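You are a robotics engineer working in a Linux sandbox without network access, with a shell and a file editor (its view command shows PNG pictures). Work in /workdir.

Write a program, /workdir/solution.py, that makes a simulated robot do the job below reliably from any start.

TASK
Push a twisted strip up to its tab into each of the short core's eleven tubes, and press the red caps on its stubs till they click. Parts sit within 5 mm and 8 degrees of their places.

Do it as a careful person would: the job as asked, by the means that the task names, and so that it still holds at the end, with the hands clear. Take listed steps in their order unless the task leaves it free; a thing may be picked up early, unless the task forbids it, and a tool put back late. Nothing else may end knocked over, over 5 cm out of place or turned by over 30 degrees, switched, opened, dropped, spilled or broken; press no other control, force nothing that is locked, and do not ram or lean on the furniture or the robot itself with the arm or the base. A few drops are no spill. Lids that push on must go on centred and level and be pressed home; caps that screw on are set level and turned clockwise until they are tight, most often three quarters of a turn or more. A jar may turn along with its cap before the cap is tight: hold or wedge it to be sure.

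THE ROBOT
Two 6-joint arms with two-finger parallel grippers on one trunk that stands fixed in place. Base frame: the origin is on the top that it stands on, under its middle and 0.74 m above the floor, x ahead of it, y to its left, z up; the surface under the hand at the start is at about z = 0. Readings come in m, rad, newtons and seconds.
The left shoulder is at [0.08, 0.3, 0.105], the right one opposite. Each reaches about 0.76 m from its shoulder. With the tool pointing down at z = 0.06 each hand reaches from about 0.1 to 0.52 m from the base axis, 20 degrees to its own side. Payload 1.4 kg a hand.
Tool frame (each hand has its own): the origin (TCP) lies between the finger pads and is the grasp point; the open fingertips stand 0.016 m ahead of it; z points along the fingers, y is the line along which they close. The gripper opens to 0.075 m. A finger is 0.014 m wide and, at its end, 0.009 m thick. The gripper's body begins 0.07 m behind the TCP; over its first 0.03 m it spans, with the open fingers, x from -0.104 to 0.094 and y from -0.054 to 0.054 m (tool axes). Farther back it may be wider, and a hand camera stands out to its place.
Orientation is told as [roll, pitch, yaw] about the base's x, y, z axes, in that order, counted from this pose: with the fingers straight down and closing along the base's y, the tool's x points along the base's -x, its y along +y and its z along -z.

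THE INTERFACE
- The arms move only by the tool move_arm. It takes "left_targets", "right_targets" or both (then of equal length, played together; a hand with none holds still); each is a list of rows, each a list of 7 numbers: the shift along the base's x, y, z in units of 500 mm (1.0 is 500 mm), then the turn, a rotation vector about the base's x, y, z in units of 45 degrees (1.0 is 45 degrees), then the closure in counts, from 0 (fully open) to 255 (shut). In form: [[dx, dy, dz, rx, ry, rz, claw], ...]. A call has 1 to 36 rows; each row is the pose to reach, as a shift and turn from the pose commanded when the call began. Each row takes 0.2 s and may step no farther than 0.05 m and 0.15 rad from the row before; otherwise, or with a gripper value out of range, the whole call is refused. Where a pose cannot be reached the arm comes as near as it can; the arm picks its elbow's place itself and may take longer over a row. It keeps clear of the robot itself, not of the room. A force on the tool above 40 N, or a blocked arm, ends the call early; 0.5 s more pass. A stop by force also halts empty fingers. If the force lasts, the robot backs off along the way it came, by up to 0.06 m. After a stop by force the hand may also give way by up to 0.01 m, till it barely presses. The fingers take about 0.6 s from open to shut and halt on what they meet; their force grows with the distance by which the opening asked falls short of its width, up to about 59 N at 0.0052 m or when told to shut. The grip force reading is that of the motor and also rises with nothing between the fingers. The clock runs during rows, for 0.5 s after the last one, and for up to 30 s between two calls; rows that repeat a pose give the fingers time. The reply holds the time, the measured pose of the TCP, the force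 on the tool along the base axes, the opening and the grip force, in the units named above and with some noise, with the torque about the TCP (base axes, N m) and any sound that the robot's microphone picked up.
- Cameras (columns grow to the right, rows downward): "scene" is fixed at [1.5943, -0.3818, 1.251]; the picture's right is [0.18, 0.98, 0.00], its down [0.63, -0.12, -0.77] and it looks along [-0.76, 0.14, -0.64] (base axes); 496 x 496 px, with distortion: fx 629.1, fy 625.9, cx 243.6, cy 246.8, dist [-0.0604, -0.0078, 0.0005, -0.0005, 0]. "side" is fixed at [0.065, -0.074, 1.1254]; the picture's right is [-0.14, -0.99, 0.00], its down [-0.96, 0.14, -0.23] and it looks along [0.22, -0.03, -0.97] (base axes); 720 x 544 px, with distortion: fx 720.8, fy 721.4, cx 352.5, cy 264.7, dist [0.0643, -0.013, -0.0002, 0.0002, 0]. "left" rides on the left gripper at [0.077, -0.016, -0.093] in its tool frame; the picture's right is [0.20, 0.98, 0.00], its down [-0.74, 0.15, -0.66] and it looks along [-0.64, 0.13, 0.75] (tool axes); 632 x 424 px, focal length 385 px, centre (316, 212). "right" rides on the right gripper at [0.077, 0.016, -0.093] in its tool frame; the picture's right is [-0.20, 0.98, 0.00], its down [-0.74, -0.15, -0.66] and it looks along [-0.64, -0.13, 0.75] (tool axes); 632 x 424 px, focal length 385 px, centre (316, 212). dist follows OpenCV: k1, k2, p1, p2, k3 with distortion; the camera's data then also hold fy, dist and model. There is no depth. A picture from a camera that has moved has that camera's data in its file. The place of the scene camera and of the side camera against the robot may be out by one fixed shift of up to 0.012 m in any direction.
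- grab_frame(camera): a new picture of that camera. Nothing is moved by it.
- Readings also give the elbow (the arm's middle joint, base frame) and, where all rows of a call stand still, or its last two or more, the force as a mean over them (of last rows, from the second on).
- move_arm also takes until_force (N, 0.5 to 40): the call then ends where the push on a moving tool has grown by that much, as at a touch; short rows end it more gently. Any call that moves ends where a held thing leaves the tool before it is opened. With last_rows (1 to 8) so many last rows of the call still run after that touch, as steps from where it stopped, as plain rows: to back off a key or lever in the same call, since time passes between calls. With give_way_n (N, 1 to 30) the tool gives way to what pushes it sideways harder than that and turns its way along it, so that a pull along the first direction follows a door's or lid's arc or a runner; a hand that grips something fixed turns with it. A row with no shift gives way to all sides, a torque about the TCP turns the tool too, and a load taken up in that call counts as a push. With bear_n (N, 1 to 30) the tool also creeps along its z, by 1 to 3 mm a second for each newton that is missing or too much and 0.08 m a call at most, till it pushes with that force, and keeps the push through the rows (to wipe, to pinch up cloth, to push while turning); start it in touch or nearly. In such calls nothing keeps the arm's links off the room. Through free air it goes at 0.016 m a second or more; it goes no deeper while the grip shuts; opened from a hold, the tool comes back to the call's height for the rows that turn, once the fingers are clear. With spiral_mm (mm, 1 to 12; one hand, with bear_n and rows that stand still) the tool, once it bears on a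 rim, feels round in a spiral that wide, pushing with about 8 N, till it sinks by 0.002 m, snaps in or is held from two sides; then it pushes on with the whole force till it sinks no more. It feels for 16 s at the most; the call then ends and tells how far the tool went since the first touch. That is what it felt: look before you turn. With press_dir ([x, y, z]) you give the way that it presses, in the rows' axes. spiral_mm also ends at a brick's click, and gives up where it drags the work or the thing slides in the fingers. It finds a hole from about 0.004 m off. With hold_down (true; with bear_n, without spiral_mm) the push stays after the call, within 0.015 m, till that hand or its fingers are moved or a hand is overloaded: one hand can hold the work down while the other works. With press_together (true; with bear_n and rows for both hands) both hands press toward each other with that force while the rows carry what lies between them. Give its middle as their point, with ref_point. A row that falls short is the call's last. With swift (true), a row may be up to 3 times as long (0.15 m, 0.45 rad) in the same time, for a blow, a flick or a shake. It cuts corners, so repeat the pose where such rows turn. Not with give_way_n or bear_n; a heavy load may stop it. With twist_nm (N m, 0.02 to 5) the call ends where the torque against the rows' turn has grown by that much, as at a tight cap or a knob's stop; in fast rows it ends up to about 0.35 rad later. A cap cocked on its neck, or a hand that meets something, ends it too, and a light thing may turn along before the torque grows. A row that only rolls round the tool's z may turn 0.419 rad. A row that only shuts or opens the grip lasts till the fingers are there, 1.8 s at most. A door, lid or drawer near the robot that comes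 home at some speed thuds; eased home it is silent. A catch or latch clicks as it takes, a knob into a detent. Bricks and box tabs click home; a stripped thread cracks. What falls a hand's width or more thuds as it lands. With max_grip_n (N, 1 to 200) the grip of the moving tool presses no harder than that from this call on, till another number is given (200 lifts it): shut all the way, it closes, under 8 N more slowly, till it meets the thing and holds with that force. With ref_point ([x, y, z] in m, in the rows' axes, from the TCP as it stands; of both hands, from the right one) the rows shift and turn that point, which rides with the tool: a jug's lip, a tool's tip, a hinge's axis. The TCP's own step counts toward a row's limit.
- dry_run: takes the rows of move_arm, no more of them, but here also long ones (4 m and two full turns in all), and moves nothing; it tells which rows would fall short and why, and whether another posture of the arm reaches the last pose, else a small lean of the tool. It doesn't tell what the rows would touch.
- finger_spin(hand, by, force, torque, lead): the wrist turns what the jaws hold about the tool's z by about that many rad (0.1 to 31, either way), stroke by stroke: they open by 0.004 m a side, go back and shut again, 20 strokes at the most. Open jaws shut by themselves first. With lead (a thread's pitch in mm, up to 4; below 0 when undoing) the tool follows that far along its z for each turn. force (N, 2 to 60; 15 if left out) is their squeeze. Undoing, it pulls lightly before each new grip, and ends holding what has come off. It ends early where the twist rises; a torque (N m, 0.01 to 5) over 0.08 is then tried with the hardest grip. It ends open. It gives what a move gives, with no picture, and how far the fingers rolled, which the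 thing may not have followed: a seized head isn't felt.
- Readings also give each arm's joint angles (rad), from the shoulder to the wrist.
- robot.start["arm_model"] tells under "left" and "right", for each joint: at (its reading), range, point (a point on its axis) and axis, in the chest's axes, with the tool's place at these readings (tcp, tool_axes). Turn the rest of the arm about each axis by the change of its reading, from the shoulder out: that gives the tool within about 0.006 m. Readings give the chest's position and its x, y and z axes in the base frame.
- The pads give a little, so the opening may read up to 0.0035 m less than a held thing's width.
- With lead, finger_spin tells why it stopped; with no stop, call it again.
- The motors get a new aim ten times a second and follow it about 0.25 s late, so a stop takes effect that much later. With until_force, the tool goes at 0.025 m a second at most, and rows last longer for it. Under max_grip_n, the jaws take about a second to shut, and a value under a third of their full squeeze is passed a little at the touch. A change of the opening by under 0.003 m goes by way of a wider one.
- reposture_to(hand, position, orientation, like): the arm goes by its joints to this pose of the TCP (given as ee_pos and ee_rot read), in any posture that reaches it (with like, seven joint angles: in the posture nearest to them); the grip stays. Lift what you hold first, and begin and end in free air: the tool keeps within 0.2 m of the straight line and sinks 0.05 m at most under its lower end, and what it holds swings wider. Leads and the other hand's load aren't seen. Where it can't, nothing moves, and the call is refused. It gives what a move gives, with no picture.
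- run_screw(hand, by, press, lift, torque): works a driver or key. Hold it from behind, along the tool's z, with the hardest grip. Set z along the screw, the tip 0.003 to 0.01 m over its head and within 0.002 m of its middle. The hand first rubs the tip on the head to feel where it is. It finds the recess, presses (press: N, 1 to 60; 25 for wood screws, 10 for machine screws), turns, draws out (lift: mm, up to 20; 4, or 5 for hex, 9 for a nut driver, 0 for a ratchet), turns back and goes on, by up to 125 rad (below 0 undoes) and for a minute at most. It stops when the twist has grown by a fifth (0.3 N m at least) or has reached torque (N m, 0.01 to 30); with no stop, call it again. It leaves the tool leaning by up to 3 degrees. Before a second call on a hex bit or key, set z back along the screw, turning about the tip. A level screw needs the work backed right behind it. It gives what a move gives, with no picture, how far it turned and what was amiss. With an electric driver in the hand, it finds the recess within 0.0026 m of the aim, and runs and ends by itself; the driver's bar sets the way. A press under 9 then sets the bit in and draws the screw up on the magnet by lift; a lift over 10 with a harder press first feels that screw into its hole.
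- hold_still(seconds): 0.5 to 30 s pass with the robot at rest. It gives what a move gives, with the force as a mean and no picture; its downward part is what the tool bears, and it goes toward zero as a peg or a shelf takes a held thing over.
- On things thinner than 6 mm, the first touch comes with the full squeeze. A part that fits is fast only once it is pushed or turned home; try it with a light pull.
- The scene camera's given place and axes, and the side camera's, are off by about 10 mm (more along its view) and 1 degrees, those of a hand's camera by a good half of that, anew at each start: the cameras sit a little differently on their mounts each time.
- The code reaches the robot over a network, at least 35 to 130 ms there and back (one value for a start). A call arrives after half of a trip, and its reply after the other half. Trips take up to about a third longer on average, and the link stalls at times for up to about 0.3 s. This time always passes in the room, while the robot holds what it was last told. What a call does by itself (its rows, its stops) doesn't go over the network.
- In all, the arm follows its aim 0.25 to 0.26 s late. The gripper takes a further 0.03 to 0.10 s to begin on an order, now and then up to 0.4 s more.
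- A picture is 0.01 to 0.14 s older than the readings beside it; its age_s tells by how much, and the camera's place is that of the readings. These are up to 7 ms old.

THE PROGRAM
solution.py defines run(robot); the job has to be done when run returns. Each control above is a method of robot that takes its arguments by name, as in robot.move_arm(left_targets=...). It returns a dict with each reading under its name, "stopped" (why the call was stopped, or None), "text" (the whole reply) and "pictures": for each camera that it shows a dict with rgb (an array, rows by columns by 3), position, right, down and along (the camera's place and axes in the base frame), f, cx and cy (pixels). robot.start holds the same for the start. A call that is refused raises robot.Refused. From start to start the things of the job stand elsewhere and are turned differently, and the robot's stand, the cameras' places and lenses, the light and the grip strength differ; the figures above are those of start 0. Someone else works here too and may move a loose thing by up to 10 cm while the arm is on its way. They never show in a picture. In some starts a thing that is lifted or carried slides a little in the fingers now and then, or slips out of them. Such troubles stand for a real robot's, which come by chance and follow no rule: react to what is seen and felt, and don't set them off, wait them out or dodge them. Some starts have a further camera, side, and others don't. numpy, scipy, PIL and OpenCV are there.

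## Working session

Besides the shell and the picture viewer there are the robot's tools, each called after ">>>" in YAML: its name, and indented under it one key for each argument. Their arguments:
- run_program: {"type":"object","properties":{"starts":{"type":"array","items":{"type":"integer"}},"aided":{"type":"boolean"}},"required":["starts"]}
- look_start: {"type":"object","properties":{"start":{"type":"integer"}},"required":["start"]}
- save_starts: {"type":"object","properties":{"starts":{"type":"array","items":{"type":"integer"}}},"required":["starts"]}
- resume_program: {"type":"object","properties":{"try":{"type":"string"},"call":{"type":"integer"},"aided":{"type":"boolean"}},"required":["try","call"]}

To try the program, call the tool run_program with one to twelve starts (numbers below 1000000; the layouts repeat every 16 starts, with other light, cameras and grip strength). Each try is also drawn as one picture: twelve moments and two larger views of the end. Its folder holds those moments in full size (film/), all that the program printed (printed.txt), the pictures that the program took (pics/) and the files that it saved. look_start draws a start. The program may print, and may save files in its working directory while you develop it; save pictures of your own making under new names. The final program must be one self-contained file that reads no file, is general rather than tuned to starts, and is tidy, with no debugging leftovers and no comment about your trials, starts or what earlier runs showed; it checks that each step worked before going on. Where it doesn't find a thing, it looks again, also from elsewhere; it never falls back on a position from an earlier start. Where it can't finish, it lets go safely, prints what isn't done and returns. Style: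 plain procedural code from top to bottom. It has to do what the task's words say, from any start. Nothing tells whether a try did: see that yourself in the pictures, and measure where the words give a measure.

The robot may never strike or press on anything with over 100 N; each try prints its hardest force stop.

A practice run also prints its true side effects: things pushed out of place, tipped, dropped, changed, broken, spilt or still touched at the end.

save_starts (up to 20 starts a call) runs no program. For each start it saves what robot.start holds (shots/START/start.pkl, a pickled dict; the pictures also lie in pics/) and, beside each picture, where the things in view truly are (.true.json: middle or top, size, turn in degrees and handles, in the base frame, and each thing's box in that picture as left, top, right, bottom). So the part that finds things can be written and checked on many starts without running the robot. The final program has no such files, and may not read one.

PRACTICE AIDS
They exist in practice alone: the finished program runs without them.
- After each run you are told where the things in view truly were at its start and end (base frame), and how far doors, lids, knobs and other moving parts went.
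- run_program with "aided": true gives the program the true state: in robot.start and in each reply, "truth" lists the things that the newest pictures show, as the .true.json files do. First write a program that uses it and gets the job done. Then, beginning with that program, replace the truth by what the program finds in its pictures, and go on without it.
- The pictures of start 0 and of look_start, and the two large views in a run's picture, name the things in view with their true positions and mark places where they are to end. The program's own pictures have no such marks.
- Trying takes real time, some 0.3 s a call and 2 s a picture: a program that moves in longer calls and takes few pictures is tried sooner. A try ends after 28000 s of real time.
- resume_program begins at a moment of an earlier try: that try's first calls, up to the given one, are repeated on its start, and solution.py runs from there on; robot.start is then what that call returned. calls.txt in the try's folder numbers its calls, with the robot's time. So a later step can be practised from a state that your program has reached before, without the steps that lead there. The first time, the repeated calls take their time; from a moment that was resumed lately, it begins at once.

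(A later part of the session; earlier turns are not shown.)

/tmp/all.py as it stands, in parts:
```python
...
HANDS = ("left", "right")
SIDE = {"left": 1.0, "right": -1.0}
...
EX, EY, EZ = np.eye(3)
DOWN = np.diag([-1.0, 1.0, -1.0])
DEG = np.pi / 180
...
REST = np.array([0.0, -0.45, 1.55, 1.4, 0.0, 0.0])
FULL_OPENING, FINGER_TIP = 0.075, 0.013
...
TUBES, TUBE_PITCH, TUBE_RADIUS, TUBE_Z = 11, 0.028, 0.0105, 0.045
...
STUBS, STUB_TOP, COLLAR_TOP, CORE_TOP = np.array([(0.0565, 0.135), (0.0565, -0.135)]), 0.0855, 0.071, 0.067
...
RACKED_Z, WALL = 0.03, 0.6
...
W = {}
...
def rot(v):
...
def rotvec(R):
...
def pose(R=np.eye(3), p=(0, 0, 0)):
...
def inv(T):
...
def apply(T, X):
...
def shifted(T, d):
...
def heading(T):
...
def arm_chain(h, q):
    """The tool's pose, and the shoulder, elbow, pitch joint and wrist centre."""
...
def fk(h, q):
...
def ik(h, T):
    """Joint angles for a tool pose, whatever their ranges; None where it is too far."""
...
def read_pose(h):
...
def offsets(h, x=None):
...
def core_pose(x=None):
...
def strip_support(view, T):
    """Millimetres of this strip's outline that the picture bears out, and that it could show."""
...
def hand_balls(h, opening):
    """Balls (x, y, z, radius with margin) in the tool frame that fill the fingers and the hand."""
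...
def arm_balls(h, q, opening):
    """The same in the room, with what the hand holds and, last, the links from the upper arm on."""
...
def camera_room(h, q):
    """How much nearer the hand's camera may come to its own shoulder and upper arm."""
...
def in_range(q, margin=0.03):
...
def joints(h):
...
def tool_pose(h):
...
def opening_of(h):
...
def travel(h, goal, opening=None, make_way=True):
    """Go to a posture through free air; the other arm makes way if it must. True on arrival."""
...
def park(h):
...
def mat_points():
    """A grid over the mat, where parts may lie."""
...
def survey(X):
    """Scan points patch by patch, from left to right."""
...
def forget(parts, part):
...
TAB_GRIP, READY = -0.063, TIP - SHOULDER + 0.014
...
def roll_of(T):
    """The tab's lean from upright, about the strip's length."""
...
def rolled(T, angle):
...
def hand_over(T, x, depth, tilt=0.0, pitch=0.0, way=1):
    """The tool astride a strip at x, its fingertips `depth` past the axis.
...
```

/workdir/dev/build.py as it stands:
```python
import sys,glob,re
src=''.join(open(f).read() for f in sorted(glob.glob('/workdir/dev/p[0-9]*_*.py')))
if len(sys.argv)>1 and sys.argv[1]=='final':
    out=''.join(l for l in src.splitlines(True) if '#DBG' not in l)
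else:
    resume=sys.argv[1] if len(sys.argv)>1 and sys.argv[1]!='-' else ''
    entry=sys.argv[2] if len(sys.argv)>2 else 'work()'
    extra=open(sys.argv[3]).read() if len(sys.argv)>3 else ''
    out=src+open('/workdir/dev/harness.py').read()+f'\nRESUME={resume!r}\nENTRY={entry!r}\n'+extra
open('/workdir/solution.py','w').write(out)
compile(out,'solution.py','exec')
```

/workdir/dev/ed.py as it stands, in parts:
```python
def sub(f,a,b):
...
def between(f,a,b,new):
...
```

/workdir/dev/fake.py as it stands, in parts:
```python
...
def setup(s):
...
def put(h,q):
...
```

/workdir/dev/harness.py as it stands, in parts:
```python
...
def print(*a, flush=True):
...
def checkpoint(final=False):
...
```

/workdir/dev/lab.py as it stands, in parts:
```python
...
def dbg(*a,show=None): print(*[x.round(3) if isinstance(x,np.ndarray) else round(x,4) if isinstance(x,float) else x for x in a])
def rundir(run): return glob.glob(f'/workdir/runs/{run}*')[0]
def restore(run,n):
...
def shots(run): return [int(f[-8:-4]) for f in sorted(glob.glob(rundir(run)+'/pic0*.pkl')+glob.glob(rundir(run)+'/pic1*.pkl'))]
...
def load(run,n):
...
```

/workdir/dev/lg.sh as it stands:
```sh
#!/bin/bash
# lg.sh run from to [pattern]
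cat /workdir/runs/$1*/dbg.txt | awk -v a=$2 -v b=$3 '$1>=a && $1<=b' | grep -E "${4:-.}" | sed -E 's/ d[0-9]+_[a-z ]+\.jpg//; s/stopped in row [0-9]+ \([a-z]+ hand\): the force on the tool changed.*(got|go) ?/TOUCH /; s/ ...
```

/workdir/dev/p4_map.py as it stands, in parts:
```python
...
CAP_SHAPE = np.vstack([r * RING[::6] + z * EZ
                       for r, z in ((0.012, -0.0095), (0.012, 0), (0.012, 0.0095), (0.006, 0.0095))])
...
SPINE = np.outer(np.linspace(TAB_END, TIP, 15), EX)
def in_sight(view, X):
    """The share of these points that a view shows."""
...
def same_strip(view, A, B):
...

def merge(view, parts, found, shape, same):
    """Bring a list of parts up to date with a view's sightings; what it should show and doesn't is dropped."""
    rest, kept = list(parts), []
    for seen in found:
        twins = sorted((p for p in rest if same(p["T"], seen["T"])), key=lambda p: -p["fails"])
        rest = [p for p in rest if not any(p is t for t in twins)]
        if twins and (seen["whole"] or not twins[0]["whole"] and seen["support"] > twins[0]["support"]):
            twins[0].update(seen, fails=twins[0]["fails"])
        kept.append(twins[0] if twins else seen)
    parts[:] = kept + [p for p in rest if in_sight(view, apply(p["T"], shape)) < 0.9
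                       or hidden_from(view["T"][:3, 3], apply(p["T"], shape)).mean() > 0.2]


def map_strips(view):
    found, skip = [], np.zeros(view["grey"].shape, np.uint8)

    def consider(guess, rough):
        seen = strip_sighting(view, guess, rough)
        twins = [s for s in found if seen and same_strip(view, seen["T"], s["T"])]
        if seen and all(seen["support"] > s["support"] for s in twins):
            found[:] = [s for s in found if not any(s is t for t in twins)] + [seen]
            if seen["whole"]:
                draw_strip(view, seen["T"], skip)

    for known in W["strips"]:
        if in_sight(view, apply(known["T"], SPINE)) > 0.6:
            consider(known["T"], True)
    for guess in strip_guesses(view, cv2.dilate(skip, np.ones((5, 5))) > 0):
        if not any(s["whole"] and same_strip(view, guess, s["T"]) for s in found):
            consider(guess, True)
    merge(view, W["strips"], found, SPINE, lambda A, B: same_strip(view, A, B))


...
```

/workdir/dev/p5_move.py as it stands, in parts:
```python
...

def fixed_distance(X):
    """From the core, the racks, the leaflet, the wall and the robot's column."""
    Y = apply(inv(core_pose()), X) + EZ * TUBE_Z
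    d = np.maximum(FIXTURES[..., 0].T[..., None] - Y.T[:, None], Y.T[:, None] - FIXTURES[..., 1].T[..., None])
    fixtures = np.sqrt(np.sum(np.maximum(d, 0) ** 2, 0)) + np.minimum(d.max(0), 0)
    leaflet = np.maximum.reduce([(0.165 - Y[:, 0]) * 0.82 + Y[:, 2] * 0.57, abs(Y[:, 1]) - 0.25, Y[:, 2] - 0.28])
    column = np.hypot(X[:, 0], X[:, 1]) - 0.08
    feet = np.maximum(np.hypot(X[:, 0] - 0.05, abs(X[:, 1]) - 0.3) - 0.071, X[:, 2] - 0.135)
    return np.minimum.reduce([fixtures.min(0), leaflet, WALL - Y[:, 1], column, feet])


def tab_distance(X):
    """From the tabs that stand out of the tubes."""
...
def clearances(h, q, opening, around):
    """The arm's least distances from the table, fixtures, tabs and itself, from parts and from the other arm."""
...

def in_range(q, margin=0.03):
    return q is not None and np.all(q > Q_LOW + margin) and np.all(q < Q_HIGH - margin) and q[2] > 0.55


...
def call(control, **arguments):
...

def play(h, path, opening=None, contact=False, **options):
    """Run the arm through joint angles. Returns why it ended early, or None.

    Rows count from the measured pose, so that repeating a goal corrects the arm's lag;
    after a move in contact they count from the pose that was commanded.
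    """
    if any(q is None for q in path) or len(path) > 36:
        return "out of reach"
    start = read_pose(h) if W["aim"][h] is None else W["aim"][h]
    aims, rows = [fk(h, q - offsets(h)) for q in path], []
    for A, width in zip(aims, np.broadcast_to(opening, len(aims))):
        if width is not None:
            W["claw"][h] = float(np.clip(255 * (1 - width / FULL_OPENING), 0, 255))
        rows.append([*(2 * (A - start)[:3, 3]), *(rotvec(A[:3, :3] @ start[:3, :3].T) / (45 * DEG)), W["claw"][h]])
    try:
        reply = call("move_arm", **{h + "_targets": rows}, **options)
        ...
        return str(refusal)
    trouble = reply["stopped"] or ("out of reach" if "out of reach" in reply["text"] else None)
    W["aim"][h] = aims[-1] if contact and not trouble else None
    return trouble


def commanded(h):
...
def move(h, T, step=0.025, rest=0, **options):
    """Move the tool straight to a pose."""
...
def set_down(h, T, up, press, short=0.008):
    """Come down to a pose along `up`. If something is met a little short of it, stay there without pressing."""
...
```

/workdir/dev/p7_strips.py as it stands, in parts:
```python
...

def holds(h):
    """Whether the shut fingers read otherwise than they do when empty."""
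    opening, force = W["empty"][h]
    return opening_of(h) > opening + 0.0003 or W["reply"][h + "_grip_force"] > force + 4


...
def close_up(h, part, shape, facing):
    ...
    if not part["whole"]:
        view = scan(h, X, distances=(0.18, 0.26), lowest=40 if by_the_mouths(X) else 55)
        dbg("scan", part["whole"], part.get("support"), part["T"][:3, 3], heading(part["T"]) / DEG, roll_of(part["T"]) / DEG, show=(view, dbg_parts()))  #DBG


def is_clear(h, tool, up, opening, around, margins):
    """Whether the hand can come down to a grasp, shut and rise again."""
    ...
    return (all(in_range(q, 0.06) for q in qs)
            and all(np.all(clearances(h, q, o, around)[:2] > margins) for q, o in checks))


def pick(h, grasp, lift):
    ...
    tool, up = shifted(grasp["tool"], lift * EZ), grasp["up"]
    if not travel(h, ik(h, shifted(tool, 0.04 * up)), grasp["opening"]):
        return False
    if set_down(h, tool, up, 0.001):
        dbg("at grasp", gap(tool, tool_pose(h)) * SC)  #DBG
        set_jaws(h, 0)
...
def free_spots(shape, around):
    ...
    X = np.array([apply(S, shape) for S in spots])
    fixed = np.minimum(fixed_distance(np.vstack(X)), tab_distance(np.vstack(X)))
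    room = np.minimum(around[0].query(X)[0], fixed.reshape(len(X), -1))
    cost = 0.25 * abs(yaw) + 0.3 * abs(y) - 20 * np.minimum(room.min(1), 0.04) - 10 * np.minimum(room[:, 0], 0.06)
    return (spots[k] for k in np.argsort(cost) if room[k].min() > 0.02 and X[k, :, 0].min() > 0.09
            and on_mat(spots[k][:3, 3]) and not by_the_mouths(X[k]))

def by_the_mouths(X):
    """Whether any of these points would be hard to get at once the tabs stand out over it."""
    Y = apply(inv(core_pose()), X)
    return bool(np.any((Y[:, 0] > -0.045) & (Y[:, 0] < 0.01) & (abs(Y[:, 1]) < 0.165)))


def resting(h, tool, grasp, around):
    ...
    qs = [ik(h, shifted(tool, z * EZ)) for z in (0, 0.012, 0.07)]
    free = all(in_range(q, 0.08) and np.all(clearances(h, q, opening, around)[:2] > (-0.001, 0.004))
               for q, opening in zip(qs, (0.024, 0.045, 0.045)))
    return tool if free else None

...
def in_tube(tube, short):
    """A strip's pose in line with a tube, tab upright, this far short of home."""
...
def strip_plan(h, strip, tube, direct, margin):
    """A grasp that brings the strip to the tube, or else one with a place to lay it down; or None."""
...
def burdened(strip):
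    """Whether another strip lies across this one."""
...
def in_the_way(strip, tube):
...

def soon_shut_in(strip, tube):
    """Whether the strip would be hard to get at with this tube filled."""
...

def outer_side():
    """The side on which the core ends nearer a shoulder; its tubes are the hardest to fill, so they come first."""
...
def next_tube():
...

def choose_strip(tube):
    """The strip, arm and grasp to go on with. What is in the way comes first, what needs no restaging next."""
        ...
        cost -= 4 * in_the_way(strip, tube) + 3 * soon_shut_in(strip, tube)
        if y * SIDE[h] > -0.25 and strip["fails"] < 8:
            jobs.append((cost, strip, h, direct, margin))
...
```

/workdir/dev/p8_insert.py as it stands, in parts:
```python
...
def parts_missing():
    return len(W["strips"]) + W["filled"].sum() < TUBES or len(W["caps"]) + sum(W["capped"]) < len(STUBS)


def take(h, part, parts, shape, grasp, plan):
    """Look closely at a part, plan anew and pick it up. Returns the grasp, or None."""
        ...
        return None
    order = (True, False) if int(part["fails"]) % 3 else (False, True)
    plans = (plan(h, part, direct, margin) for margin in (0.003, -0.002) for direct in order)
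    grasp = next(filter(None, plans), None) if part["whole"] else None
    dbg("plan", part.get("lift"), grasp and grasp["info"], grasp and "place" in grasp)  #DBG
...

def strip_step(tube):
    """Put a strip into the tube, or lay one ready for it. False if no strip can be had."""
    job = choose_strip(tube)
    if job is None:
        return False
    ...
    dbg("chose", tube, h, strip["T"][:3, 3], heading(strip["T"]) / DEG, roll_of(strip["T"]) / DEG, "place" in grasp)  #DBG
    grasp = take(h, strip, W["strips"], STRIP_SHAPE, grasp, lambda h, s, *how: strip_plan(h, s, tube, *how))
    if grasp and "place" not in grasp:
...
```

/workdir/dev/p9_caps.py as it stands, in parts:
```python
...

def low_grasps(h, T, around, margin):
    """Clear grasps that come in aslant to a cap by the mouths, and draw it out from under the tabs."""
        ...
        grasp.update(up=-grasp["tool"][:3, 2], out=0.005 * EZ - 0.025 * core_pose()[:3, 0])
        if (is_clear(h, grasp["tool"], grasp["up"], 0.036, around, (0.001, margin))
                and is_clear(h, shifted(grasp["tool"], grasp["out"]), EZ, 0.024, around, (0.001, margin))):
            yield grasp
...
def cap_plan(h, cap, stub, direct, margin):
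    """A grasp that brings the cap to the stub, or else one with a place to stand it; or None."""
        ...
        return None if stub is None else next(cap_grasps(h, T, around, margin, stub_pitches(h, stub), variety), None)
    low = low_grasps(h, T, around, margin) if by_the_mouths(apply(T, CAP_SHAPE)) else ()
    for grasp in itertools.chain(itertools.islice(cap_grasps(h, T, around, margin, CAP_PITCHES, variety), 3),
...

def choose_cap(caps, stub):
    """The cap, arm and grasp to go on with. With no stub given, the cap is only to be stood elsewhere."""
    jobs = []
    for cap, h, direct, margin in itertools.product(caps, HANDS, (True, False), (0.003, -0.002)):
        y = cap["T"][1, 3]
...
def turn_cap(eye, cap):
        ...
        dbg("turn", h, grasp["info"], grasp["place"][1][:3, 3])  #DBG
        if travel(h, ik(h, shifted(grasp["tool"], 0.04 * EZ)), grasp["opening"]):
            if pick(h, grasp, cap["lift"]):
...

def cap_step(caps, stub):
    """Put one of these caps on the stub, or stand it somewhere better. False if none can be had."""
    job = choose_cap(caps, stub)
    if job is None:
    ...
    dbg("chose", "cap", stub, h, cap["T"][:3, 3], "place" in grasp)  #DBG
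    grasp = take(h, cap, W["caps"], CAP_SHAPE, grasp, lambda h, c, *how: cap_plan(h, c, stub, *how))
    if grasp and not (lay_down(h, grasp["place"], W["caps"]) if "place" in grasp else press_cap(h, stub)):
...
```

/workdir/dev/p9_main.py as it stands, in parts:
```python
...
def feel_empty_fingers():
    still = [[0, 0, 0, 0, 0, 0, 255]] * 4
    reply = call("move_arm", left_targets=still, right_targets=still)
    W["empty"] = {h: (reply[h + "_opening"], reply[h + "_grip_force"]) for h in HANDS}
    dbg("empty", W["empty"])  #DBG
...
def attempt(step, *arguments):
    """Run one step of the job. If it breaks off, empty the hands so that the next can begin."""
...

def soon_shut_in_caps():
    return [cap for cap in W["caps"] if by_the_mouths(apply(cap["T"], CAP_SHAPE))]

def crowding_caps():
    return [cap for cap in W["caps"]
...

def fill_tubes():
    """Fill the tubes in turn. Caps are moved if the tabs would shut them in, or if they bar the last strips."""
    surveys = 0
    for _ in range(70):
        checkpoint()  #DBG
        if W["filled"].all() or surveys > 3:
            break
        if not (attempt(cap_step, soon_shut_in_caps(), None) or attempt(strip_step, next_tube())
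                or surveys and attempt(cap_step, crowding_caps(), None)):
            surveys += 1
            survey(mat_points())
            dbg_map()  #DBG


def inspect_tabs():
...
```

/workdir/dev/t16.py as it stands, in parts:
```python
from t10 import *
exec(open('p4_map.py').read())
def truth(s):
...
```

View /workdir/v/m.png

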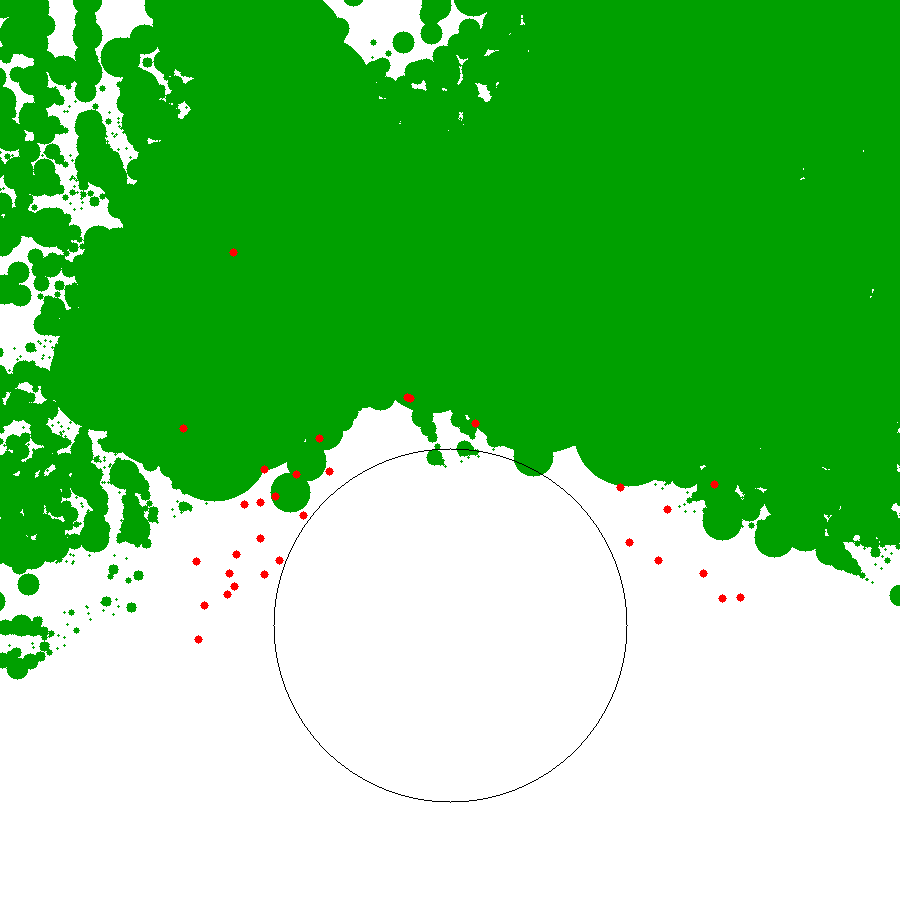

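```bash
cd /workdir/dev; cat > /tmp/x.py <<'E'
def find_everything():
    return True
def report():
    pass
def work():
    rng = np.random.default_rng(2)
    W["cal"][24:] = (2.0, 0, 0)
    data = []
    for h in HANDS:
      travel(h, ik(h, pose(DOWN, (0.28, 0.22 * SIDE[h], 0.12))), 0.03)
      start = read_pose(h)
      def rows(Ts):
        return [[*(2 * (A - start)[:3, 3]), *(rotvec(A[:3, :3] @ start[:3, :3].T) / (45 * DEG)), 150] for A in Ts]
      n = 0
      while n < 1200:
        p = rng.uniform((0.08, -0.1, 0.01), (0.22, 0.5, 0.09)) * (1, SIDE[h], 1)
        R = rot(EZ * rng.uniform(-3.1, 3.1)) @ DOWN @ rot(-EY * rng.uniform(-10, 38) * DEG) @ rot(EX * rng.uniform(-25, 25) * DEG)
        T = pose(R, p)
        q = ik(h, T)
        if not in_range(q, 0.06):
            continue
        balls = arm_balls(h, q, 0.03); X, r = balls[:, :3], balls[:, 3]
        column = np.min(np.hypot(X[:, 0], X[:, 1]) - 0.08 - r)
        feet = np.min(np.maximum(np.hypot(X[:, 0] - 0.05, abs(X[:, 1]) - 0.3) - 0.071, X[:, 2] - 0.135) - r)
        upper_arm = np.linspace(*arm_chain(h, q)[1][:2], 12); hand = len(hand_balls(h, 0.03))
        own = min(np.min(cdist(X[:hand], upper_arm[4:]).min(1) - r[:hand]) - 0.044, camera_room(h, q) + 0.004)
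        c = min(column, feet, own)
        if not -0.004 < c:
            continue
        try:
            text = W["robot"].r.dry_run(**{h + "_targets": rows([T])})["text"]
        except W["robot"].Refused as e:
            text = "REF " + str(e)
        data.append((q, (column, feet, own), text, h)); n += 1
      park(h)
    pickle.dump(data, open("dry.pkl", "wb"))
E
python build.py - 'work()' /tmp/x.py
```

```text
(no output)
```

>>> run_program:
  starts: [117]
  aided: true

```text
start 117: the program ran to its end; ended at 140 s after 2407 calls; force stops 0; side effects: none; picture: runs/045_start117/film.png
truly, at the start (base frame, m): tabbed strip middle [0.309, 0.477, 0.03], turned 0.0 degrees; tabbed strip middle [0.182, 0.242, 0.009], turned -100.0 degrees; tabbed strip middle [0.309, 0.411, 0.03], turned 0.0 degrees; tabbed strip middle [0.186, 0.412, 0.009], turned 90.0 degrees; tabbed strip middle [0.228, 0.544, 0.009], turned 6.0 degrees; tabbed strip middle [0.292, 0.054, 0.009], turned -95.0 degrees; tabbed strip middle [0.162, 0.034, 0.009], turned -32.0 degrees; tabbed strip middle [0.173, -0.091, 0.01], turned -160.0 degrees; tabbed strip middle [0.201, -0.136, 0.019], turned -13.0 degrees; tabbed strip middle [0.307, -0.347, 0.01], turned 45.0 degrees; tabbed strip middle [0.309, -0.256, 0.03], turned 0.0 degrees; red dust cap middle [0.167, 0.055, 0.01], turned 141.0 degrees; red dust cap middle [0.287, 0.182, 0.01], turned -26.0 degrees; leaflet middle [0.579, 0.076, 0.133], turned -91.0 degrees
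truly, at the end (base frame, m): tabbed strip middle [0.309, 0.477, 0.03], turned 0.0 degrees; tabbed strip middle [0.182, 0.242, 0.009], turned -100.0 degrees; tabbed strip middle [0.309, 0.411, 0.03], turned 0.0 degrees; tabbed strip middle [0.186, 0.412, 0.009], turned 90.0 degrees; tabbed strip middle [0.228, 0.544, 0.009], turned 6.0 degrees; tabbed strip middle [0.292, 0.054, 0.009], turned -95.0 degrees; tabbed strip middle [0.162, 0.034, 0.009], turned -32.0 degrees; tabbed strip middle [0.173, -0.091, 0.01], turned -160.0 degrees; tabbed strip middle [0.201, -0.136, 0.019], turned -13.0 degrees; tabbed strip middle [0.307, -0.347, 0.01], turned 45.0 degrees; tabbed strip middle [0.309, -0.256, 0.03], turned 0.0 degrees; red dust cap middle [0.167, 0.055, 0.01], turned 141.0 degrees; red dust cap middle [0.287, 0.182, 0.01], turned -26.0 degrees; leaflet middle [0.579, 0.076, 0.133], turned -91.0 degrees
```

```bash
cd /workdir/dev; cat > /tmp/t1.py <<'E'
exec(open('/workdir/dev/lab.py').read())
import re,collections
W['held']={'left':None,'right':None}
data=pickle.load(open(rundir('045_start117')+'/dry.pkl','rb'))+[(*d,'right') for d in pickle.load(open(rundir('044_start117')+'/dry.pkl','rb'))]
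data=[d for d in data if ('no clear posture' in d[2] or 'every row' in d[2]) and d[1][2]>0 and d[1][0]>0]
y=np.array(['no clear' in d[2] for d in data]); print(len(y),y.sum())
B=np.array([arm_balls(d[3],d[0],0.03)[:-13] for d in data]); X,r=B[...,:3].astype(np.float32),B[...,3].astype(np.float32)
def auc(c): return np.mean(c[y][:,None]<c[~y][None])
from scipy.optimize import differential_evolution
def model(p,X,r):
    cx,R,top,x1,y0,y1,t2=p
    a=np.maximum(np.hypot(X[...,0]-cx,abs(X[...,1])-0.3)-R,X[...,2]-top)
    b=np.maximum(np.maximum(X[...,0]-x1,X[...,2]-t2),np.maximum(y0-abs(X[...,1]),abs(X[...,1])-y1))
    return (np.minimum(a,b)-r).min(1)
def loss(p):
    c=model(p.astype(np.float32),X,r); return 4*np.sum(np.logaddexp(0,c[y]/0.002))+np.sum(np.logaddexp(0,-c[~y]/0.002))
o=differential_evolution(loss,[(0.03,0.08),(0.04,0.09),(0.08,0.2),(0.08,0.16),(0.0,0.26),(0.35,0.5),(0,0.12)],maxiter=40,popsize=8,seed=0,tol=1e-3)
c=model(o.x,X,r); print(o.x.round(3),o.fun,auc(c),np.sort(c[y])[-12:].round(3),np.mean(c[~y]<0))
for k in np.flatnonzero(y&(c>0.003)):
    d=data[k]; print(d[3],d[0].round(2),np.round(d[1],3),c[k].round(3),re.search(r'short by (.*?rad)',d[2]).group(1),fk(d[3],d[0])[:3,3].round(3),d[2][40:75])
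E
python /tmp/t1.py | head -50
```

```text
2832 79
[0.056 0.062 0.127 0.098 0.202 0.407 0.056] 251.83463 0.9904683958121635 [0.    0.001 0.001 0.001 0.002 0.002 0.002 0.003 0.003 0.004 0.004 0.004] 0.017072284780239737
left [-0.4  -0.38  2.39  1.46 -0.03 -1.78] [ 0.091 -0.001  0.032] 0.003 0.004 m and 0.035 rad [0.137 0.227 0.069] : the arm would meet the robot's bo
left [-0.23 -0.35  2.4   1.43 -0.   -1.41] [0.093 0.    0.036] 0.004 0.003 m and 0.017 rad [0.134 0.238 0.069] : the arm would meet the robot's bo
right [-0.36 -0.13  2.4   1.36  0.   -1.12] [0.173 0.006 0.037] 0.004 0.003 m and 0.017 rad [ 0.124 -0.367  0.053] 1: the arm would meet the robot's b
right [-1.6  -0.6   2.44  1.17  0.17  0.93] [ 0.057 -0.004  0.053] 0.004 0.074 m and 0.838 rad [ 0.064 -0.431  0.072] 1: the arm would meet the robot's b
right [ 1.12  0.01  2.38  1.23 -0.33 -1.87] [0.015 0.031 0.071] 0.003 0.017 m and 0.244 rad [ 0.105 -0.173  0.008] 1: the arm would meet the robot's b
```

```bash
cd /workdir/dev; cat > /tmp/t1.py <<'E'
exec(open('/workdir/dev/lab.py').read())
def body(h,q,o):
    b=arm_balls(h,q,o)[:-13]; X,r=b[:,:3],b[:,3]
    a=np.maximum(np.hypot(X[...,0]-0.056,abs(X[...,1])-0.3)-0.062,X[...,2]-0.127)
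    bb=np.maximum(np.maximum(X[...,0]-0.098,X[...,2]-0.056),abs(abs(X[...,1])-0.304)-0.103)
    col=np.hypot(X[:,0],X[:,1])-0.08
    return np.array([(a-r).min(),(bb-r).min(),(col-r).min(),camera_room(h,q)])
for n,info in ((675,(-0.063,-16,15,-1,0.001,0.026)),(678,(-0.063,-16,5,-1,0.001,0.026)),(683,(-0.063,-16,-3,-1,0.003,0.026)),(691,(-0.063,-8,-3,-1,0.003,0.029))):
    load('043_start117',n); s=W['strips'][0]; h='right'
    x,tilt,pitch,way,depth,o=info
    tool=hand_over(s['T'],x,depth,tilt*DEG,pitch*DEG,way)
    print(n,tool[:3,3],'offs',offsets(h)/DEG)
    for z in (0,0.04):
        q=ik(h,shifted(tool,z*EZ)); print('  ',q.round(2),body(h,q,o),body(h,q-offsets(h),o))
    q=joints(h); print('  stopped',tool_pose(h)[:3,3],q.round(2),body(h,q,opening_of(h)),body(h,q-offsets(h),opening_of(h)),opening_of(h))
E
python /tmp/t1.py
```

```text
675 [ 0.133 -0.21   0.021] offs [ 0.6    0.577 -0.833 -2.698 -0.229 -3.387]
   [ 0.76 -0.3   2.51  1.12 -0.34 -1.28] [0.012 0.004 0.081 0.025] [ 0.    -0.006  0.083  0.013]
   [ 0.76 -0.36  2.38  1.31 -0.34 -1.28] [0.012 0.011 0.081 0.033] [0.004 0.003 0.083 0.024]
  stopped [ 0.15  -0.209  0.062] [ 0.69 -0.27  2.33  1.3  -0.32 -1.25] [0.028 0.024 0.088 0.044] [0.016 0.017 0.088 0.034] 0.0266
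678 [ 0.132 -0.21   0.02 ] offs [ 0.6    0.577 -0.833 -2.698 -0.229 -3.387]
   [ 0.95 -0.23  2.48  1.11 -0.19 -1.1 ] [0.017 0.    0.063 0.024] [ 0.006 -0.007  0.067  0.014]
   [ 0.95 -0.3   2.36  1.29 -0.19 -1.1 ] [0.017 0.009 0.063 0.038] [0.006 0.004 0.067 0.031]
  stopped [ 0.147 -0.205  0.061] [ 0.89 -0.25  2.32  1.28 -0.18 -1.07] [0.03  0.018 0.066 0.046] [0.019 0.013 0.069 0.038] 0.0258
683 [ 0.132 -0.209  0.019] offs [ 0.6    0.577 -0.833 -2.698 -0.229 -3.387]
   [ 1.07 -0.16  2.46  1.1  -0.11 -1.  ] [0.023 0.001 0.051 0.025] [ 0.012 -0.006  0.056  0.016]
   [ 1.07 -0.23  2.34  1.29 -0.11 -1.  ] [0.023 0.005 0.051 0.041] [0.012 0.003 0.056 0.034]
  stopped [ 0.144 -0.203  0.067] [ 1.02 -0.2   2.28  1.32 -0.1  -1.03] [0.034 0.017 0.054 0.056] [0.023 0.014 0.057 0.046] 0.026
691 [ 0.13  -0.208  0.018] offs [ 0.6    0.577 -0.833 -2.698 -0.229 -3.387]
   [ 1.17 -0.27  2.52  1.05 -0.03 -0.88] [ 0.012 -0.003  0.049  0.011] [ 0.001 -0.012  0.055  0.002]
   [ 1.17 -0.34  2.4   1.24 -0.03 -0.88] [0.012 0.001 0.049 0.029] [0.002 0.001 0.054 0.022]
  stopped [ 0.137 -0.193  0.069] [ 1.08 -0.3   2.32  1.22 -0.07 -0.7 ] [0.027 0.015 0.04  0.026] [0.022 0.008 0.045 0.014] 0.0284
```

```bash
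cd /workdir/dev; cat > moved.py <<'E'
import sys
exec(open('/workdir/dev/lab.py').read())
run=sys.argv[1]; last={}
for n in shots(run):
    e=pickle.load(open(f'{rundir(run)}/pic{n:04d}.pkl','rb'))
    for x in e['truth'] or []:
        k=x['name']+str(x.get('id',''))
        if n==shots(run)[3] and len(sys.argv)>2: print(x)
        c=np.array(x['centre'])
        if x['name'][0] in 'tr' and c[2]<0.025:
            old=last.setdefault(x['name'][0],[])
            d=[np.linalg.norm(c-o) for o,_ in old]
            if not d or min(d)>0.003:
                if d and min(d)<0.05: k=int(np.argmin(d)); print(old[k][1],'->',n,x['name'][:6],old[k][0],c)
                old.append([c,n])
            else: old[int(np.argmin(d))][1]=n
E
python moved.py 043_start117; W=200 ./lg.sh 043_start117 50 68 | grep -v "head.*]$"; ls /workdir/shots | tr '\n' ' '; cat fake.py | head -70
```

```text
160 -> 176 tabbed [0.162 0.034 0.009] [0.159 0.034 0.009]
219 -> 308 tabbed [ 0.173 -0.091  0.01 ] [ 0.139 -0.125  0.009]
308 -> 386 tabbed [ 0.139 -0.125  0.009] [ 0.167 -0.132  0.01 ]
430 -> 440 tabbed [0.241 0.058 0.01 ] [0.237 0.061 0.009]
430 -> 440 red du [0.167 0.055 0.01 ] [0.171 0.059 0.01 ]
525 -> 542 tabbed [0.237 0.061 0.009] [0.21  0.065 0.009]
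388 -> 556 tabbed [ 0.167 -0.132  0.01 ] [ 0.161 -0.116  0.009]
50   strip [0.186,-0.091,0.011] -159.7 -1.472 252 True 
50   strip [0.326,-0.254,0.03] 1.728 1.922 217 True 
50   strip [0.342,-0.325,0.014] -133.6 -26.63 187 True 
50   strip [0.216,-0.135,0.021] -12.06 89.93 219 True 
50   strip [0.315,0.418,0.03] 0.3671 2.712 256 True 
50   strip [0.304,0.056,0.009] -94.43 45.96 253 True 
50   strip [0.172,0.035,0.01] -29.09 79.19 183 False 
50   strip [0.189,0.245,0.011] -99.65 74.35 235 True 
50   strip [0.314,0.484,0.03] 0.2124 2.766 267 True 
50   strip [0.192,0.42,0.009] 91.62 -58.09 262 True 
50   strip [0.234,0.553,0.01] 7.103 45.93 279 False 
50   cap [0.176,0.058,0.01] True 
50   cap [0.295,0.186,0.01] True 
50 sim 152.5 real 187 cpu 63
50 chose cap None left [0.295,0.186,0.01] True 
52 close True 1.01 [0.297,0.188,0.01] 3.729e-06 -0.01439
52 plan -0.0006619 (40, 0, 0.046, 0.0) True 
58 down 0.003856 [-0.596,-0.338,0.0] [-2.1, 1.6, 5.0] 
59 at grasp [-0.558,-0.52,-0.199,-0.083,0.04,-0.032] 
60 shut 0.0226 60.8 True [-0.481,-0.523,-0.263,-0.083,0.04,-0.032] 
65 down -0.2849 [3.1,-0.6,0.0] [-2.7, 0.8, 6.3] 
66 laid [0.253,0.221,0.009] 8.283 0 0.0226 
68 sim 183.8 real 215 cpu 67
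68 chose 0 left [0.314,0.484,0.03] 0.2124 2.766 False 
0 1 10 11 12 13 14 15 2 3 4 5 6 7 8 9 """Blind kinematic stand-in for the robot: checks that the planning code runs."""
import sys,pickle,time,json,glob,os; sys.path.insert(0,'/workdir'); os.makedirs('/tmp/f',exist_ok=True); os.chdir('/tmp/f')
import solution as S
from solution import *
print=say
def setup(s):
    st=pickle.load(open(f'/workdir/shots/{s}/start.pkl','rb')); st.pop('pictures_',None)
    tr=json.load(open(sorted(glob.glob(f'/workdir/shots/{s}/pics/*scene*.true.json'))[0]))['things']
    W.update(robot=None, reply=dict(st), random=np.random.default_rng(0), filled=np.zeros(TUBES, bool), strips=[], caps=[], fitted=[], claw=dict.fromkeys(HANDS, 0), aim=dict.fromkeys(HANDS), held=dict.fromkeys(HANDS))
    start_calibration(st); lf=[t for t in tr if t['name']=='leaflet'][0]['centre']
    rk=[t['centre'] for t in tr if t['name'][0]=='t' and t['tilt']==0][0]
    ys=[rk[1]-np.sign(rk[1]-lf[1])*(0.218+0.033*k) for k in range(6)]
    W['cal'][24:]=rk[0]+0.001,min(ys,key=lambda y:abs(y-lf[1])),0
    for t in tr:
        if t['name'][0]=='t':
            r=t['tilt']*DEG if t['tilt']>3 else 0
            W['strips'].append(dict(T=pose(rot(EZ*t['yaw']*DEG)@rot(EX*r),t['centre']),whole=True,fails=0,support=200))
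        if t['name'][0]=='r': W['caps'].append(dict(T=pose(p=t['centre']),whole=True,fails=0))
def put(h,q):
    T=fk(h,q); W['reply'][h+'_ee_pos']=T[:3,3]; W['reply'][h+'_ee_rot']=Rotation.from_matrix(T[:3,:3]@DOWN).as_euler('xyz')
if __name__=='__main__':
  for s in map(int,sys.argv[1:]):
    setup(s); t=time.time()
    for h in HANDS: assert route(h,REST) is not None; put(h,REST)
    out=[]
    for _ in range(30):
        if W['filled'].all(): break
        tube=next_tube(); job=choose_strip(tube)
        if job is None: out.append('NONE'); break
        strip,h,g=job; forget(W['strips'],strip)
        if 'place' in g:
            T=g['place'][1]; r=roll_of(T); T=rolled(T,np.sign(r+1e-9)*max(abs(r),48*DEG)-r); T[2,3]=0.009
            W['strips'].append(dict(T=T,whole=True,fails=0,support=200)); out.append(h[0]+(('e' if abs(g['info'][-1])>55 else 's') if g['info'][0]==TAB_GRIP else 'n')+('-' if g['info'][3]<0 else ''))
        else: W['filled'][tube]=True; W['fitted'].append(dict(T=in_tube(tube,0),tube=tube)); out.append(h[0].upper()+('e' if abs(g['info'][-1])>55 else ''))
    print(s,W['cal'][24:26],' '.join(out),round(time.time()-t),' '.join(''.join(h[0] for h in HANDS if can_insert(h,k)) for k in range(11)),[(x['T'][:3,3],round(heading(x['T'])/DEG),round(roll_of(x['T'])/DEG)) for x in W['strips']])
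```

```bash
cd /workdir/dev; mkdir -p bak043; cp p*.py bak043/; cat ed.py; cat > /tmp/e1.py <<'E'
from ed import *
# body model
sub('p5_move.py','''def fixed_distance(X):
    """From the core, the racks, the leaflet, the wall and the robot's column."""
''','''def body_distance(X):
    """From the robot's column and from its arms' feet and bases."""
    aside = abs(abs(X[:, 1]) - 0.3)
    feet = np.maximum(np.hypot(X[:, 0] - 0.055, aside) - 0.066, X[:, 2] - 0.135)
    bases = np.maximum.reduce([X[:, 0] - 0.1, aside - 0.107, X[:, 2] - 0.06])
    return np.minimum.reduce([np.hypot(X[:, 0], X[:, 1]) - 0.08, feet, bases])


def fixed_distance(X):
    """From the core, the racks, the leaflet, the wall and the robot's body."""
''')
sub('p5_move.py','''    column = np.hypot(X[:, 0], X[:, 1]) - 0.08
    feet = np.maximum(np.hypot(X[:, 0] - 0.05, abs(X[:, 1]) - 0.3) - 0.071, X[:, 2] - 0.135)
    return np.minimum.reduce([fixtures.min(0), leaflet, WALL - Y[:, 1], column, feet])
''','''    return np.minimum.reduce([fixtures.min(0), leaflet, WALL - Y[:, 1], body_distance(X)])
''')
sub('p5_move.py','''def in_range(q, margin=0.03):''','''def near_body(h, q, opening):
    """Whether the hand, as it is commanded, comes so near the robot's body that the robot may hold it back."""
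    balls = hand_balls(h, opening)
    return np.min(body_distance(apply(fk(h, q - offsets(h)), balls[:, :3])) - balls[:, 3]) < 0.02


def in_range(q, margin=0.03):''')
between('p5_move.py','def play(h, path','    try:\n        reply = call("move_arm"','''def row(h, q, claw):
    """A posture as a row of move_arm.

    Rows count from the measured pose, so that repeating a goal corrects the arm's lag;
    after a move in contact they count from the pose that was commanded.
    """
    start, aim = read_pose(h) if W["aim"][h] is None else W["aim"][h], fk(h, q - offsets(h))
    return [*(2 * (aim - start)[:3, 3]), *(rotvec(aim[:3, :3] @ start[:3, :3].T) / (45 * DEG)), claw]


def claw_for(opening):
    return float(np.clip(255 * (1 - opening / FULL_OPENING), 0, 255))


def is_allowed(h, q, opening):
    """Whether the robot would take a posture; near its body it is asked."""
    if not near_body(h, q, opening):
        return True
    answer = W["robot"].dry_run(**{h + "_targets": [row(h, q, claw_for(opening))]})["text"]
    return not ("robot's body" in answer and "no clear posture" in answer)


def play(h, path, opening=None, contact=False, **options):
    """Run the arm through joint angles. Returns why it ended early, or None."""
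    if any(q is None for q in path) or len(path) > 36:
        return "out of reach"
    rows = []
    for q, width in zip(path, np.broadcast_to(opening, len(path))):
        if width is not None:
            W["claw"][h] = claw_for(width)
        rows.append(row(h, q, W["claw"][h]))
''')
sub('p5_move.py','W["aim"][h] = aims[-1] if contact','W["aim"][h] = fk(h, path[-1] - offsets(h)) if contact')
sub('p7_strips.py','''            and all(np.all(clearances(h, q, o, around)[:2] > margins) for q, o in checks))
''','''            and all(np.all(clearances(h, q, o, around)[:2] > margins) for q, o in checks)
            and all(is_allowed(h, q, opening) for q in qs[::3]))
''')
sub('p7_strips.py','''    if not travel(h, ik(h, shifted(tool, 0.04 * up)), grasp["opening"]):
        return False
    if set_down(h, tool, up, 0.001):
''','''    if not travel(h, ik(h, shifted(tool, 0.04 * (up + EZ))), grasp["opening"]):
        return False
    if not move(h, shifted(tool, 0.04 * up)) and set_down(h, tool, up, 0.001):
''')
sub('p7_strips.py','''    fixed = np.minimum(fixed_distance(np.vstack(X)), tab_distance(np.vstack(X)))
''','''    fixed = np.minimum.reduce([fixed_distance(np.vstack(X)), tab_distance(np.vstack(X)), body_distance(np.vstack(X)) / 2])
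''')
sub('p7_strips.py','''and not by_the_mouths(X[k]))''','''and not by_the_mouths(X[k]).any())''')
sub('p7_strips.py','''lowest=40 if by_the_mouths(X) else 55''','''lowest=40 if by_the_mouths(X).any() else 55''')
sub('p7_strips.py','''    """Whether any of these points would be hard to get at once the tabs stand out over it."""
    Y = apply(inv(core_pose()), X)
    return bool(np.any((Y[:, 0] > -0.045) & (Y[:, 0] < 0.01) & (abs(Y[:, 1]) < 0.165)))
''','''    """Which points would be hard to get at once the tabs stand out over them."""
    Y = apply(inv(core_pose()), X)
    return (Y[:, 0] > -0.045) & (Y[:, 0] < 0.01) & (abs(Y[:, 1]) < 0.165)
''')
sub('p7_strips.py','''    free = all(in_range(q, 0.08) and np.all(clearances(h, q, opening, around)[:2] > (-0.001, 0.004))
               for q, opening in zip(qs, (0.024, 0.045, 0.045)))
''','''    free = all(in_range(q, 0.08) and np.all(clearances(h, q, opening, around)[:2] > (-0.001, 0.004))
               and not near_body(h, q, opening) for q, opening in zip(qs, (0.024, 0.045, 0.045)))
''')
between('p7_strips.py','def soon_shut_in(strip, tube):','def outer_side','')
between('p7_strips.py','def choose_strip(tube):','        if y * SIDE[h] > -0.25','''def choose_strip(strips, tube, manners):
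    """The strip, arm and grasp to go on with. What is in the way comes first, what needs no restaging next."""
    jobs = []
    for strip, h, (direct, margin) in itertools.product(strips, HANDS, manners):
        y = strip["T"][1, 3]
        cost = (not direct) + 1.2 * strip["fails"] + 2.5 * burdened(strip) + 1.5 * (margin < 0)
        cost += 0.2 * (not strip["whole"]) + 0.1 * (y * SIDE[h] < 0) - 0.5 * y * outer_side()
        cost -= 4 * in_the_way(strip, tube) + 1.2 * by_the_mouths(apply(strip["T"], SPINE)).any()
''')
sub('p7_strips.py','''

def holds(h):''','''
# The manners of taking a part: whether it goes straight to its place, and the fingers' margin from other parts.
MANNERS = (True, 0.003), (False, 0.003), (True, -0.002), (False, -0.002)
ROOMY, ASIDE = MANNERS[:2], MANNERS[1::2]


def holds(h):''')
sub('p8_insert.py','''    return len(W["strips"]) + W["filled"].sum() < TUBES or len(W["caps"]) + sum(W["capped"]) < len(STUBS)
''','''    strips, caps = len(W["strips"]) + W["filled"].sum(), len(W["caps"]) + sum(W["capped"])
    return max(TUBES - strips, 0) + max(len(STUBS) - caps, 0)
''')
sub('p8_insert.py','def take(h, part, parts, shape, grasp, plan):','def take(h, part, parts, shape, grasp, plan, manners):')
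sub('p8_insert.py','''    order = (True, False) if int(part["fails"]) % 3 else (False, True)
    plans = (plan(h, part, direct, margin) for margin in (0.003, -0.002) for direct in order)
''','''    aside_first = int(part["fails"]) % 3 == 0
    plans = (plan(h, part, *manner) for manner in sorted(manners, key=lambda m: (-m[1], m[0] == aside_first)))
''')
sub('p8_insert.py','''def strip_step(tube):
    """Put a strip into the tube, or lay one ready for it. False if no strip can be had."""
    job = choose_strip(tube)
''','''def strip_step(strips, tube, manners=MANNERS):
    """Put one of these strips into the tube, or lay it ready for that. False if none can be had."""
    job = choose_strip(strips, tube, manners)
''')
sub('p8_insert.py','lambda h, s, *how: strip_plan(h, s, tube, *how))','lambda h, s, *how: strip_plan(h, s, tube, *how), manners)')
sub('p9_caps.py','''def low_grasps(h, T, around, margin):''','''def low_grasps(h, T, around):''')
sub('p9_caps.py','''0.036, around, (0.001, margin))
                and is_clear(h, shifted(grasp["tool"], grasp["out"]), EZ, 0.024, around, (0.001, margin))):''','''0.036, around, (0.001, 0.004))
                and is_clear(h, shifted(grasp["tool"], grasp["out"]), EZ, 0.024, around, (0.001, 0.004))):''')
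sub('p9_caps.py','''low_grasps(h, T, around, margin) if by_the_mouths(apply(T, CAP_SHAPE)) else ()''','''low_grasps(h, T, around) if margin < 0 and by_the_mouths(apply(T, CAP_SHAPE)).any() else ()''')
sub('p9_caps.py','def choose_cap(caps, stub):','def choose_cap(caps, stub, manners):')
sub('p9_caps.py','for cap, h, direct, margin in itertools.product(caps, HANDS, (True, False), (0.003, -0.002)):','for cap, h, (direct, margin) in itertools.product(caps, HANDS, manners):')
sub('p9_caps.py','def cap_step(caps, stub):','def cap_step(caps, stub, manners=MANNERS):')
sub('p9_caps.py','job = choose_cap(caps, stub)','job = choose_cap(caps, stub, manners)')
sub('p9_caps.py','lambda h, c, *how: cap_plan(h, c, stub, *how))','lambda h, c, *how: cap_plan(h, c, stub, *how), manners)')
sub('p9_caps.py','travel(h, ik(h, shifted(grasp["tool"], 0.04 * EZ)), grasp["opening"])','travel(h, ik(h, shifted(grasp["tool"], 0.08 * EZ)), grasp["opening"])')
between('p9_main.py','def soon_shut_in_caps():','def crowding_caps','''def clearing_step(tube):
    """Take away a part that the tabs would shut in, or a strip that crowds one. False if there is none to be had.

    The strips go before a cap that needs a tight grasp, and not into a tube that is over such a part.
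    """
    caps = [cap for cap in W["caps"] if by_the_mouths(apply(cap["T"], CAP_SHAPE)).any()]
    X = np.vstack([np.zeros((0, 3))] + [apply(cap["T"], CAP_SHAPE) for cap in caps]
                  + [apply(strip["T"], SPINE) for strip in W["strips"]])
    X = X[by_the_mouths(X)]
    strips = [strip for strip in W["strips"] if np.any(cdist(apply(strip["T"], SPINE), X) < 0.035)]
    over = np.any(abs(apply(inv(in_tube(tube, 0)), X)[:, 1]) < 0.06)
    return cap_step(caps, None, ROOMY) or strip_step(strips, tube, ASIDE if over else MANNERS) or cap_step(caps, None)


''')
between('p9_main.py','def fill_tubes():','            surveys += 1','''def fill_tubes():
    """Fill the tubes in turn. Caps are moved if the tabs would shut them in, or if they bar the last strips."""
    surveys, missing = 0, 0
    for _ in range(90):
        checkpoint()  #DBG
        if W["filled"].all() or surveys > 3:
            break
        if parts_missing() > missing:
            survey(mat_points()[by_the_mouths(mat_points())])
            dbg("missing", missing, parts_missing())  #DBG
        missing = parts_missing()
        if not (attempt(clearing_step, next_tube()) or attempt(strip_step, W["strips"], next_tube())
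                or surveys and attempt(cap_step, crowding_caps(), None)):
''')
# map: a view that can't decide drops nothing
between('p4_map.py','def merge(view','    rest, kept','''def merge(view, parts, found, shape, same, telling=lambda T: True):
    """Bring a list of parts up to date with a view's sightings; what it should show and doesn't is dropped."""
''')
sub('p4_map.py','''    parts[:] = kept + [p for p in rest if in_sight(view, apply(p["T"], shape)) < 0.9
''','''    parts[:] = kept + [p for p in rest if in_sight(view, apply(p["T"], shape)) < 0.9 or not telling(p["T"])
''')
sub('p4_map.py','''    merge(view, W["strips"], found, SPINE, lambda A, B: same_strip(view, A, B))''','''    merge(view, W["strips"], found, SPINE, lambda A, B: same_strip(view, A, B),
          lambda T: strip_support(view, T)[1] > 220)''')
E
PYTHONPATH=.:$PYTHONPATH python /tmp/e1.py; python build.py; cat > /tmp/t1.py <<'E'
exec(open('/workdir/dev/lab.py').read())
out=[]
for run in ('043_start113','043_start115','043_start117'):
  for n in shots(run)[10:120:3]:
    v=restore(run,n)
    for s in W['strips']:
        X=apply(s['T'],SPINE)
        if in_sight(v,X)>=0.9: out.append((strip_support(v,s['T'])[1],np.linalg.norm((v['T']-s['T'])[:3,3])))
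out=np.array(out); print(len(out),np.percentile(out[:,0],[5,15,25,50,75,95])); 
for lo,hi in ((0,.2),(.2,.3),(.3,.4),(.4,1)): k=(out[:,1]>lo)&(out[:,1]<hi); print(lo,hi,k.sum(),np.percentile(out[k,0],[5,25,50,75]))
E
python /tmp/t1.py
```

```text
def sub(f,a,b):
    s=open(f).read(); assert s.count(a)>=1,(f,a); open(f,'w').write(s.replace(a,b))
def between(f,a,b,new):
    s=open(f).read(); i=s.index(a); j=s.index(b,i) if b else len(s); open(f,'w').write(s[:i]+new+s[j:])
67 [159.  187.6 225.  262.  297.  351.4]
0 0.2 5 [241.6 256.  264.  298. ]
0.2 0.3 31 [201. 239. 262. 276.]
0.3 0.4 23 [157.8 185.  248.  296. ]
0.4 1 8 [124.4 173.  321.  347. ]
```

```bash
cd /workdir/dev; sed -i 's/strip_support(view, T)\[1\] > 220/strip_support(view, T)[1] > 190/' p4_map.py; python build.py; cat > fake2.py <<'E'
"""Blind stand-in: runs fill_tubes' choices with perfect picks."""
import sys; sys.argv,args=sys.argv[:1],sys.argv[1:]
exec(open('/workdir/dev/fake.py').read().split("if __name__")[0])
class R:
    n=0
    def dry_run(s,**k): R.n+=1; return {'text':''}
out=[]
def take(h,part,parts,shape,g,plan,manners):
    forget(parts,part); cap=parts is W['caps']
    if 'place' in g:
        T=g['place'][1]
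        if not cap: r=roll_of(T); T=rolled(T,np.sign(r+1e-9)*max(abs(r),48*DEG)-r); T[2,3]=0.009
        parts.append(dict(T=T,whole=True,fails=part['fails']+0.3,support=200))
        out.append(h[0]+(f'cap{g["info"][:2]}' if cap else (('e' if abs(g['info'][-1])>55 else 's') if g['info'][0]==TAB_GRIP else 'n')+('-' if g['info'][3]<0 else '')))
    else: W['filled'][next_tube()]=True; out.append(h[0].upper()+('e' if abs(g['info'][-1])>55 else ''))
    if by_the_mouths(apply(part['T'],shape)).any(): out[-1]+='^'
S.take=take; S.survey=lambda X:out.append('survey'); S.checkpoint=lambda:None; S.dbg=lambda *a,**k:None
for s in map(int,args):
    setup(s); W.update(robot=R(),capped=[False,False]); t=time.time(); out.clear(); R.n=0
    for h in HANDS: put(h,REST)
    fill_tubes()
    print(s,W['cal'][24:26],' '.join(out),'|',round(time.time()-t),'s',R.n,[(x['T'][:3,3],round(heading(x['T'])/DEG),round(roll_of(x['T'])/DEG)) for x in W['strips']],flush=True)
E
(timeout 550 python fake2.py 1 3 5 7 9 11 13 15 > /tmp/f1.txt 2>&1 &); timeout 550 python fake2.py 0 2 4 6 8 10 12 14 > /tmp/f2.txt 2>&1; sleep 5; cat /tmp/f1.txt /tmp/f2.txt
```

```text
1 [ 0.36  -0.073] rn-^ R R R R R Le L re- Re ls- R ls- R re- Le | 28 s 25 []
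0 [ 0.36  -0.106] R^ R R R R R Le rs- L ln R ln R ls- R | 17 s 17 []
2 [ 0.36  -0.056] re-^ Re R R Re L L L L Re rn-^ R le- Re | 10 s 11 []
Traceback (most recent call last):
  File "/workdir/dev/fake2.py", line 21, in <module>
    fill_tubes()
    ~~~~~~~~~~^^
  File "/workdir/solution.py", line 2328, in fill_tubes
    if not (attempt(clearing_step, next_tube()) or attempt(strip_step, W["strips"], next_tube())
            ~~~~~~~^^^^^^^^^^^^^^^^^^^^^^^^^^^^
  File "/workdir/solution.py", line 2288, in attempt
    return step(*arguments)
  File "/workdir/solution.py", line 2309, in clearing_step
    return cap_step(caps, None, ROOMY) or strip_step(strips, tube, ASIDE if over else MANNERS) or cap_step(caps, None)
           ~~~~~~~~^^^^^^^^^^^^^^^^^^^
  File "/workdir/solution.py", line 2259, in cap_step
    elif not grasp and cap["support"] and not cap["whole"]:
                       ~~~^^^^^^^^^^^
KeyError: 'support'
```

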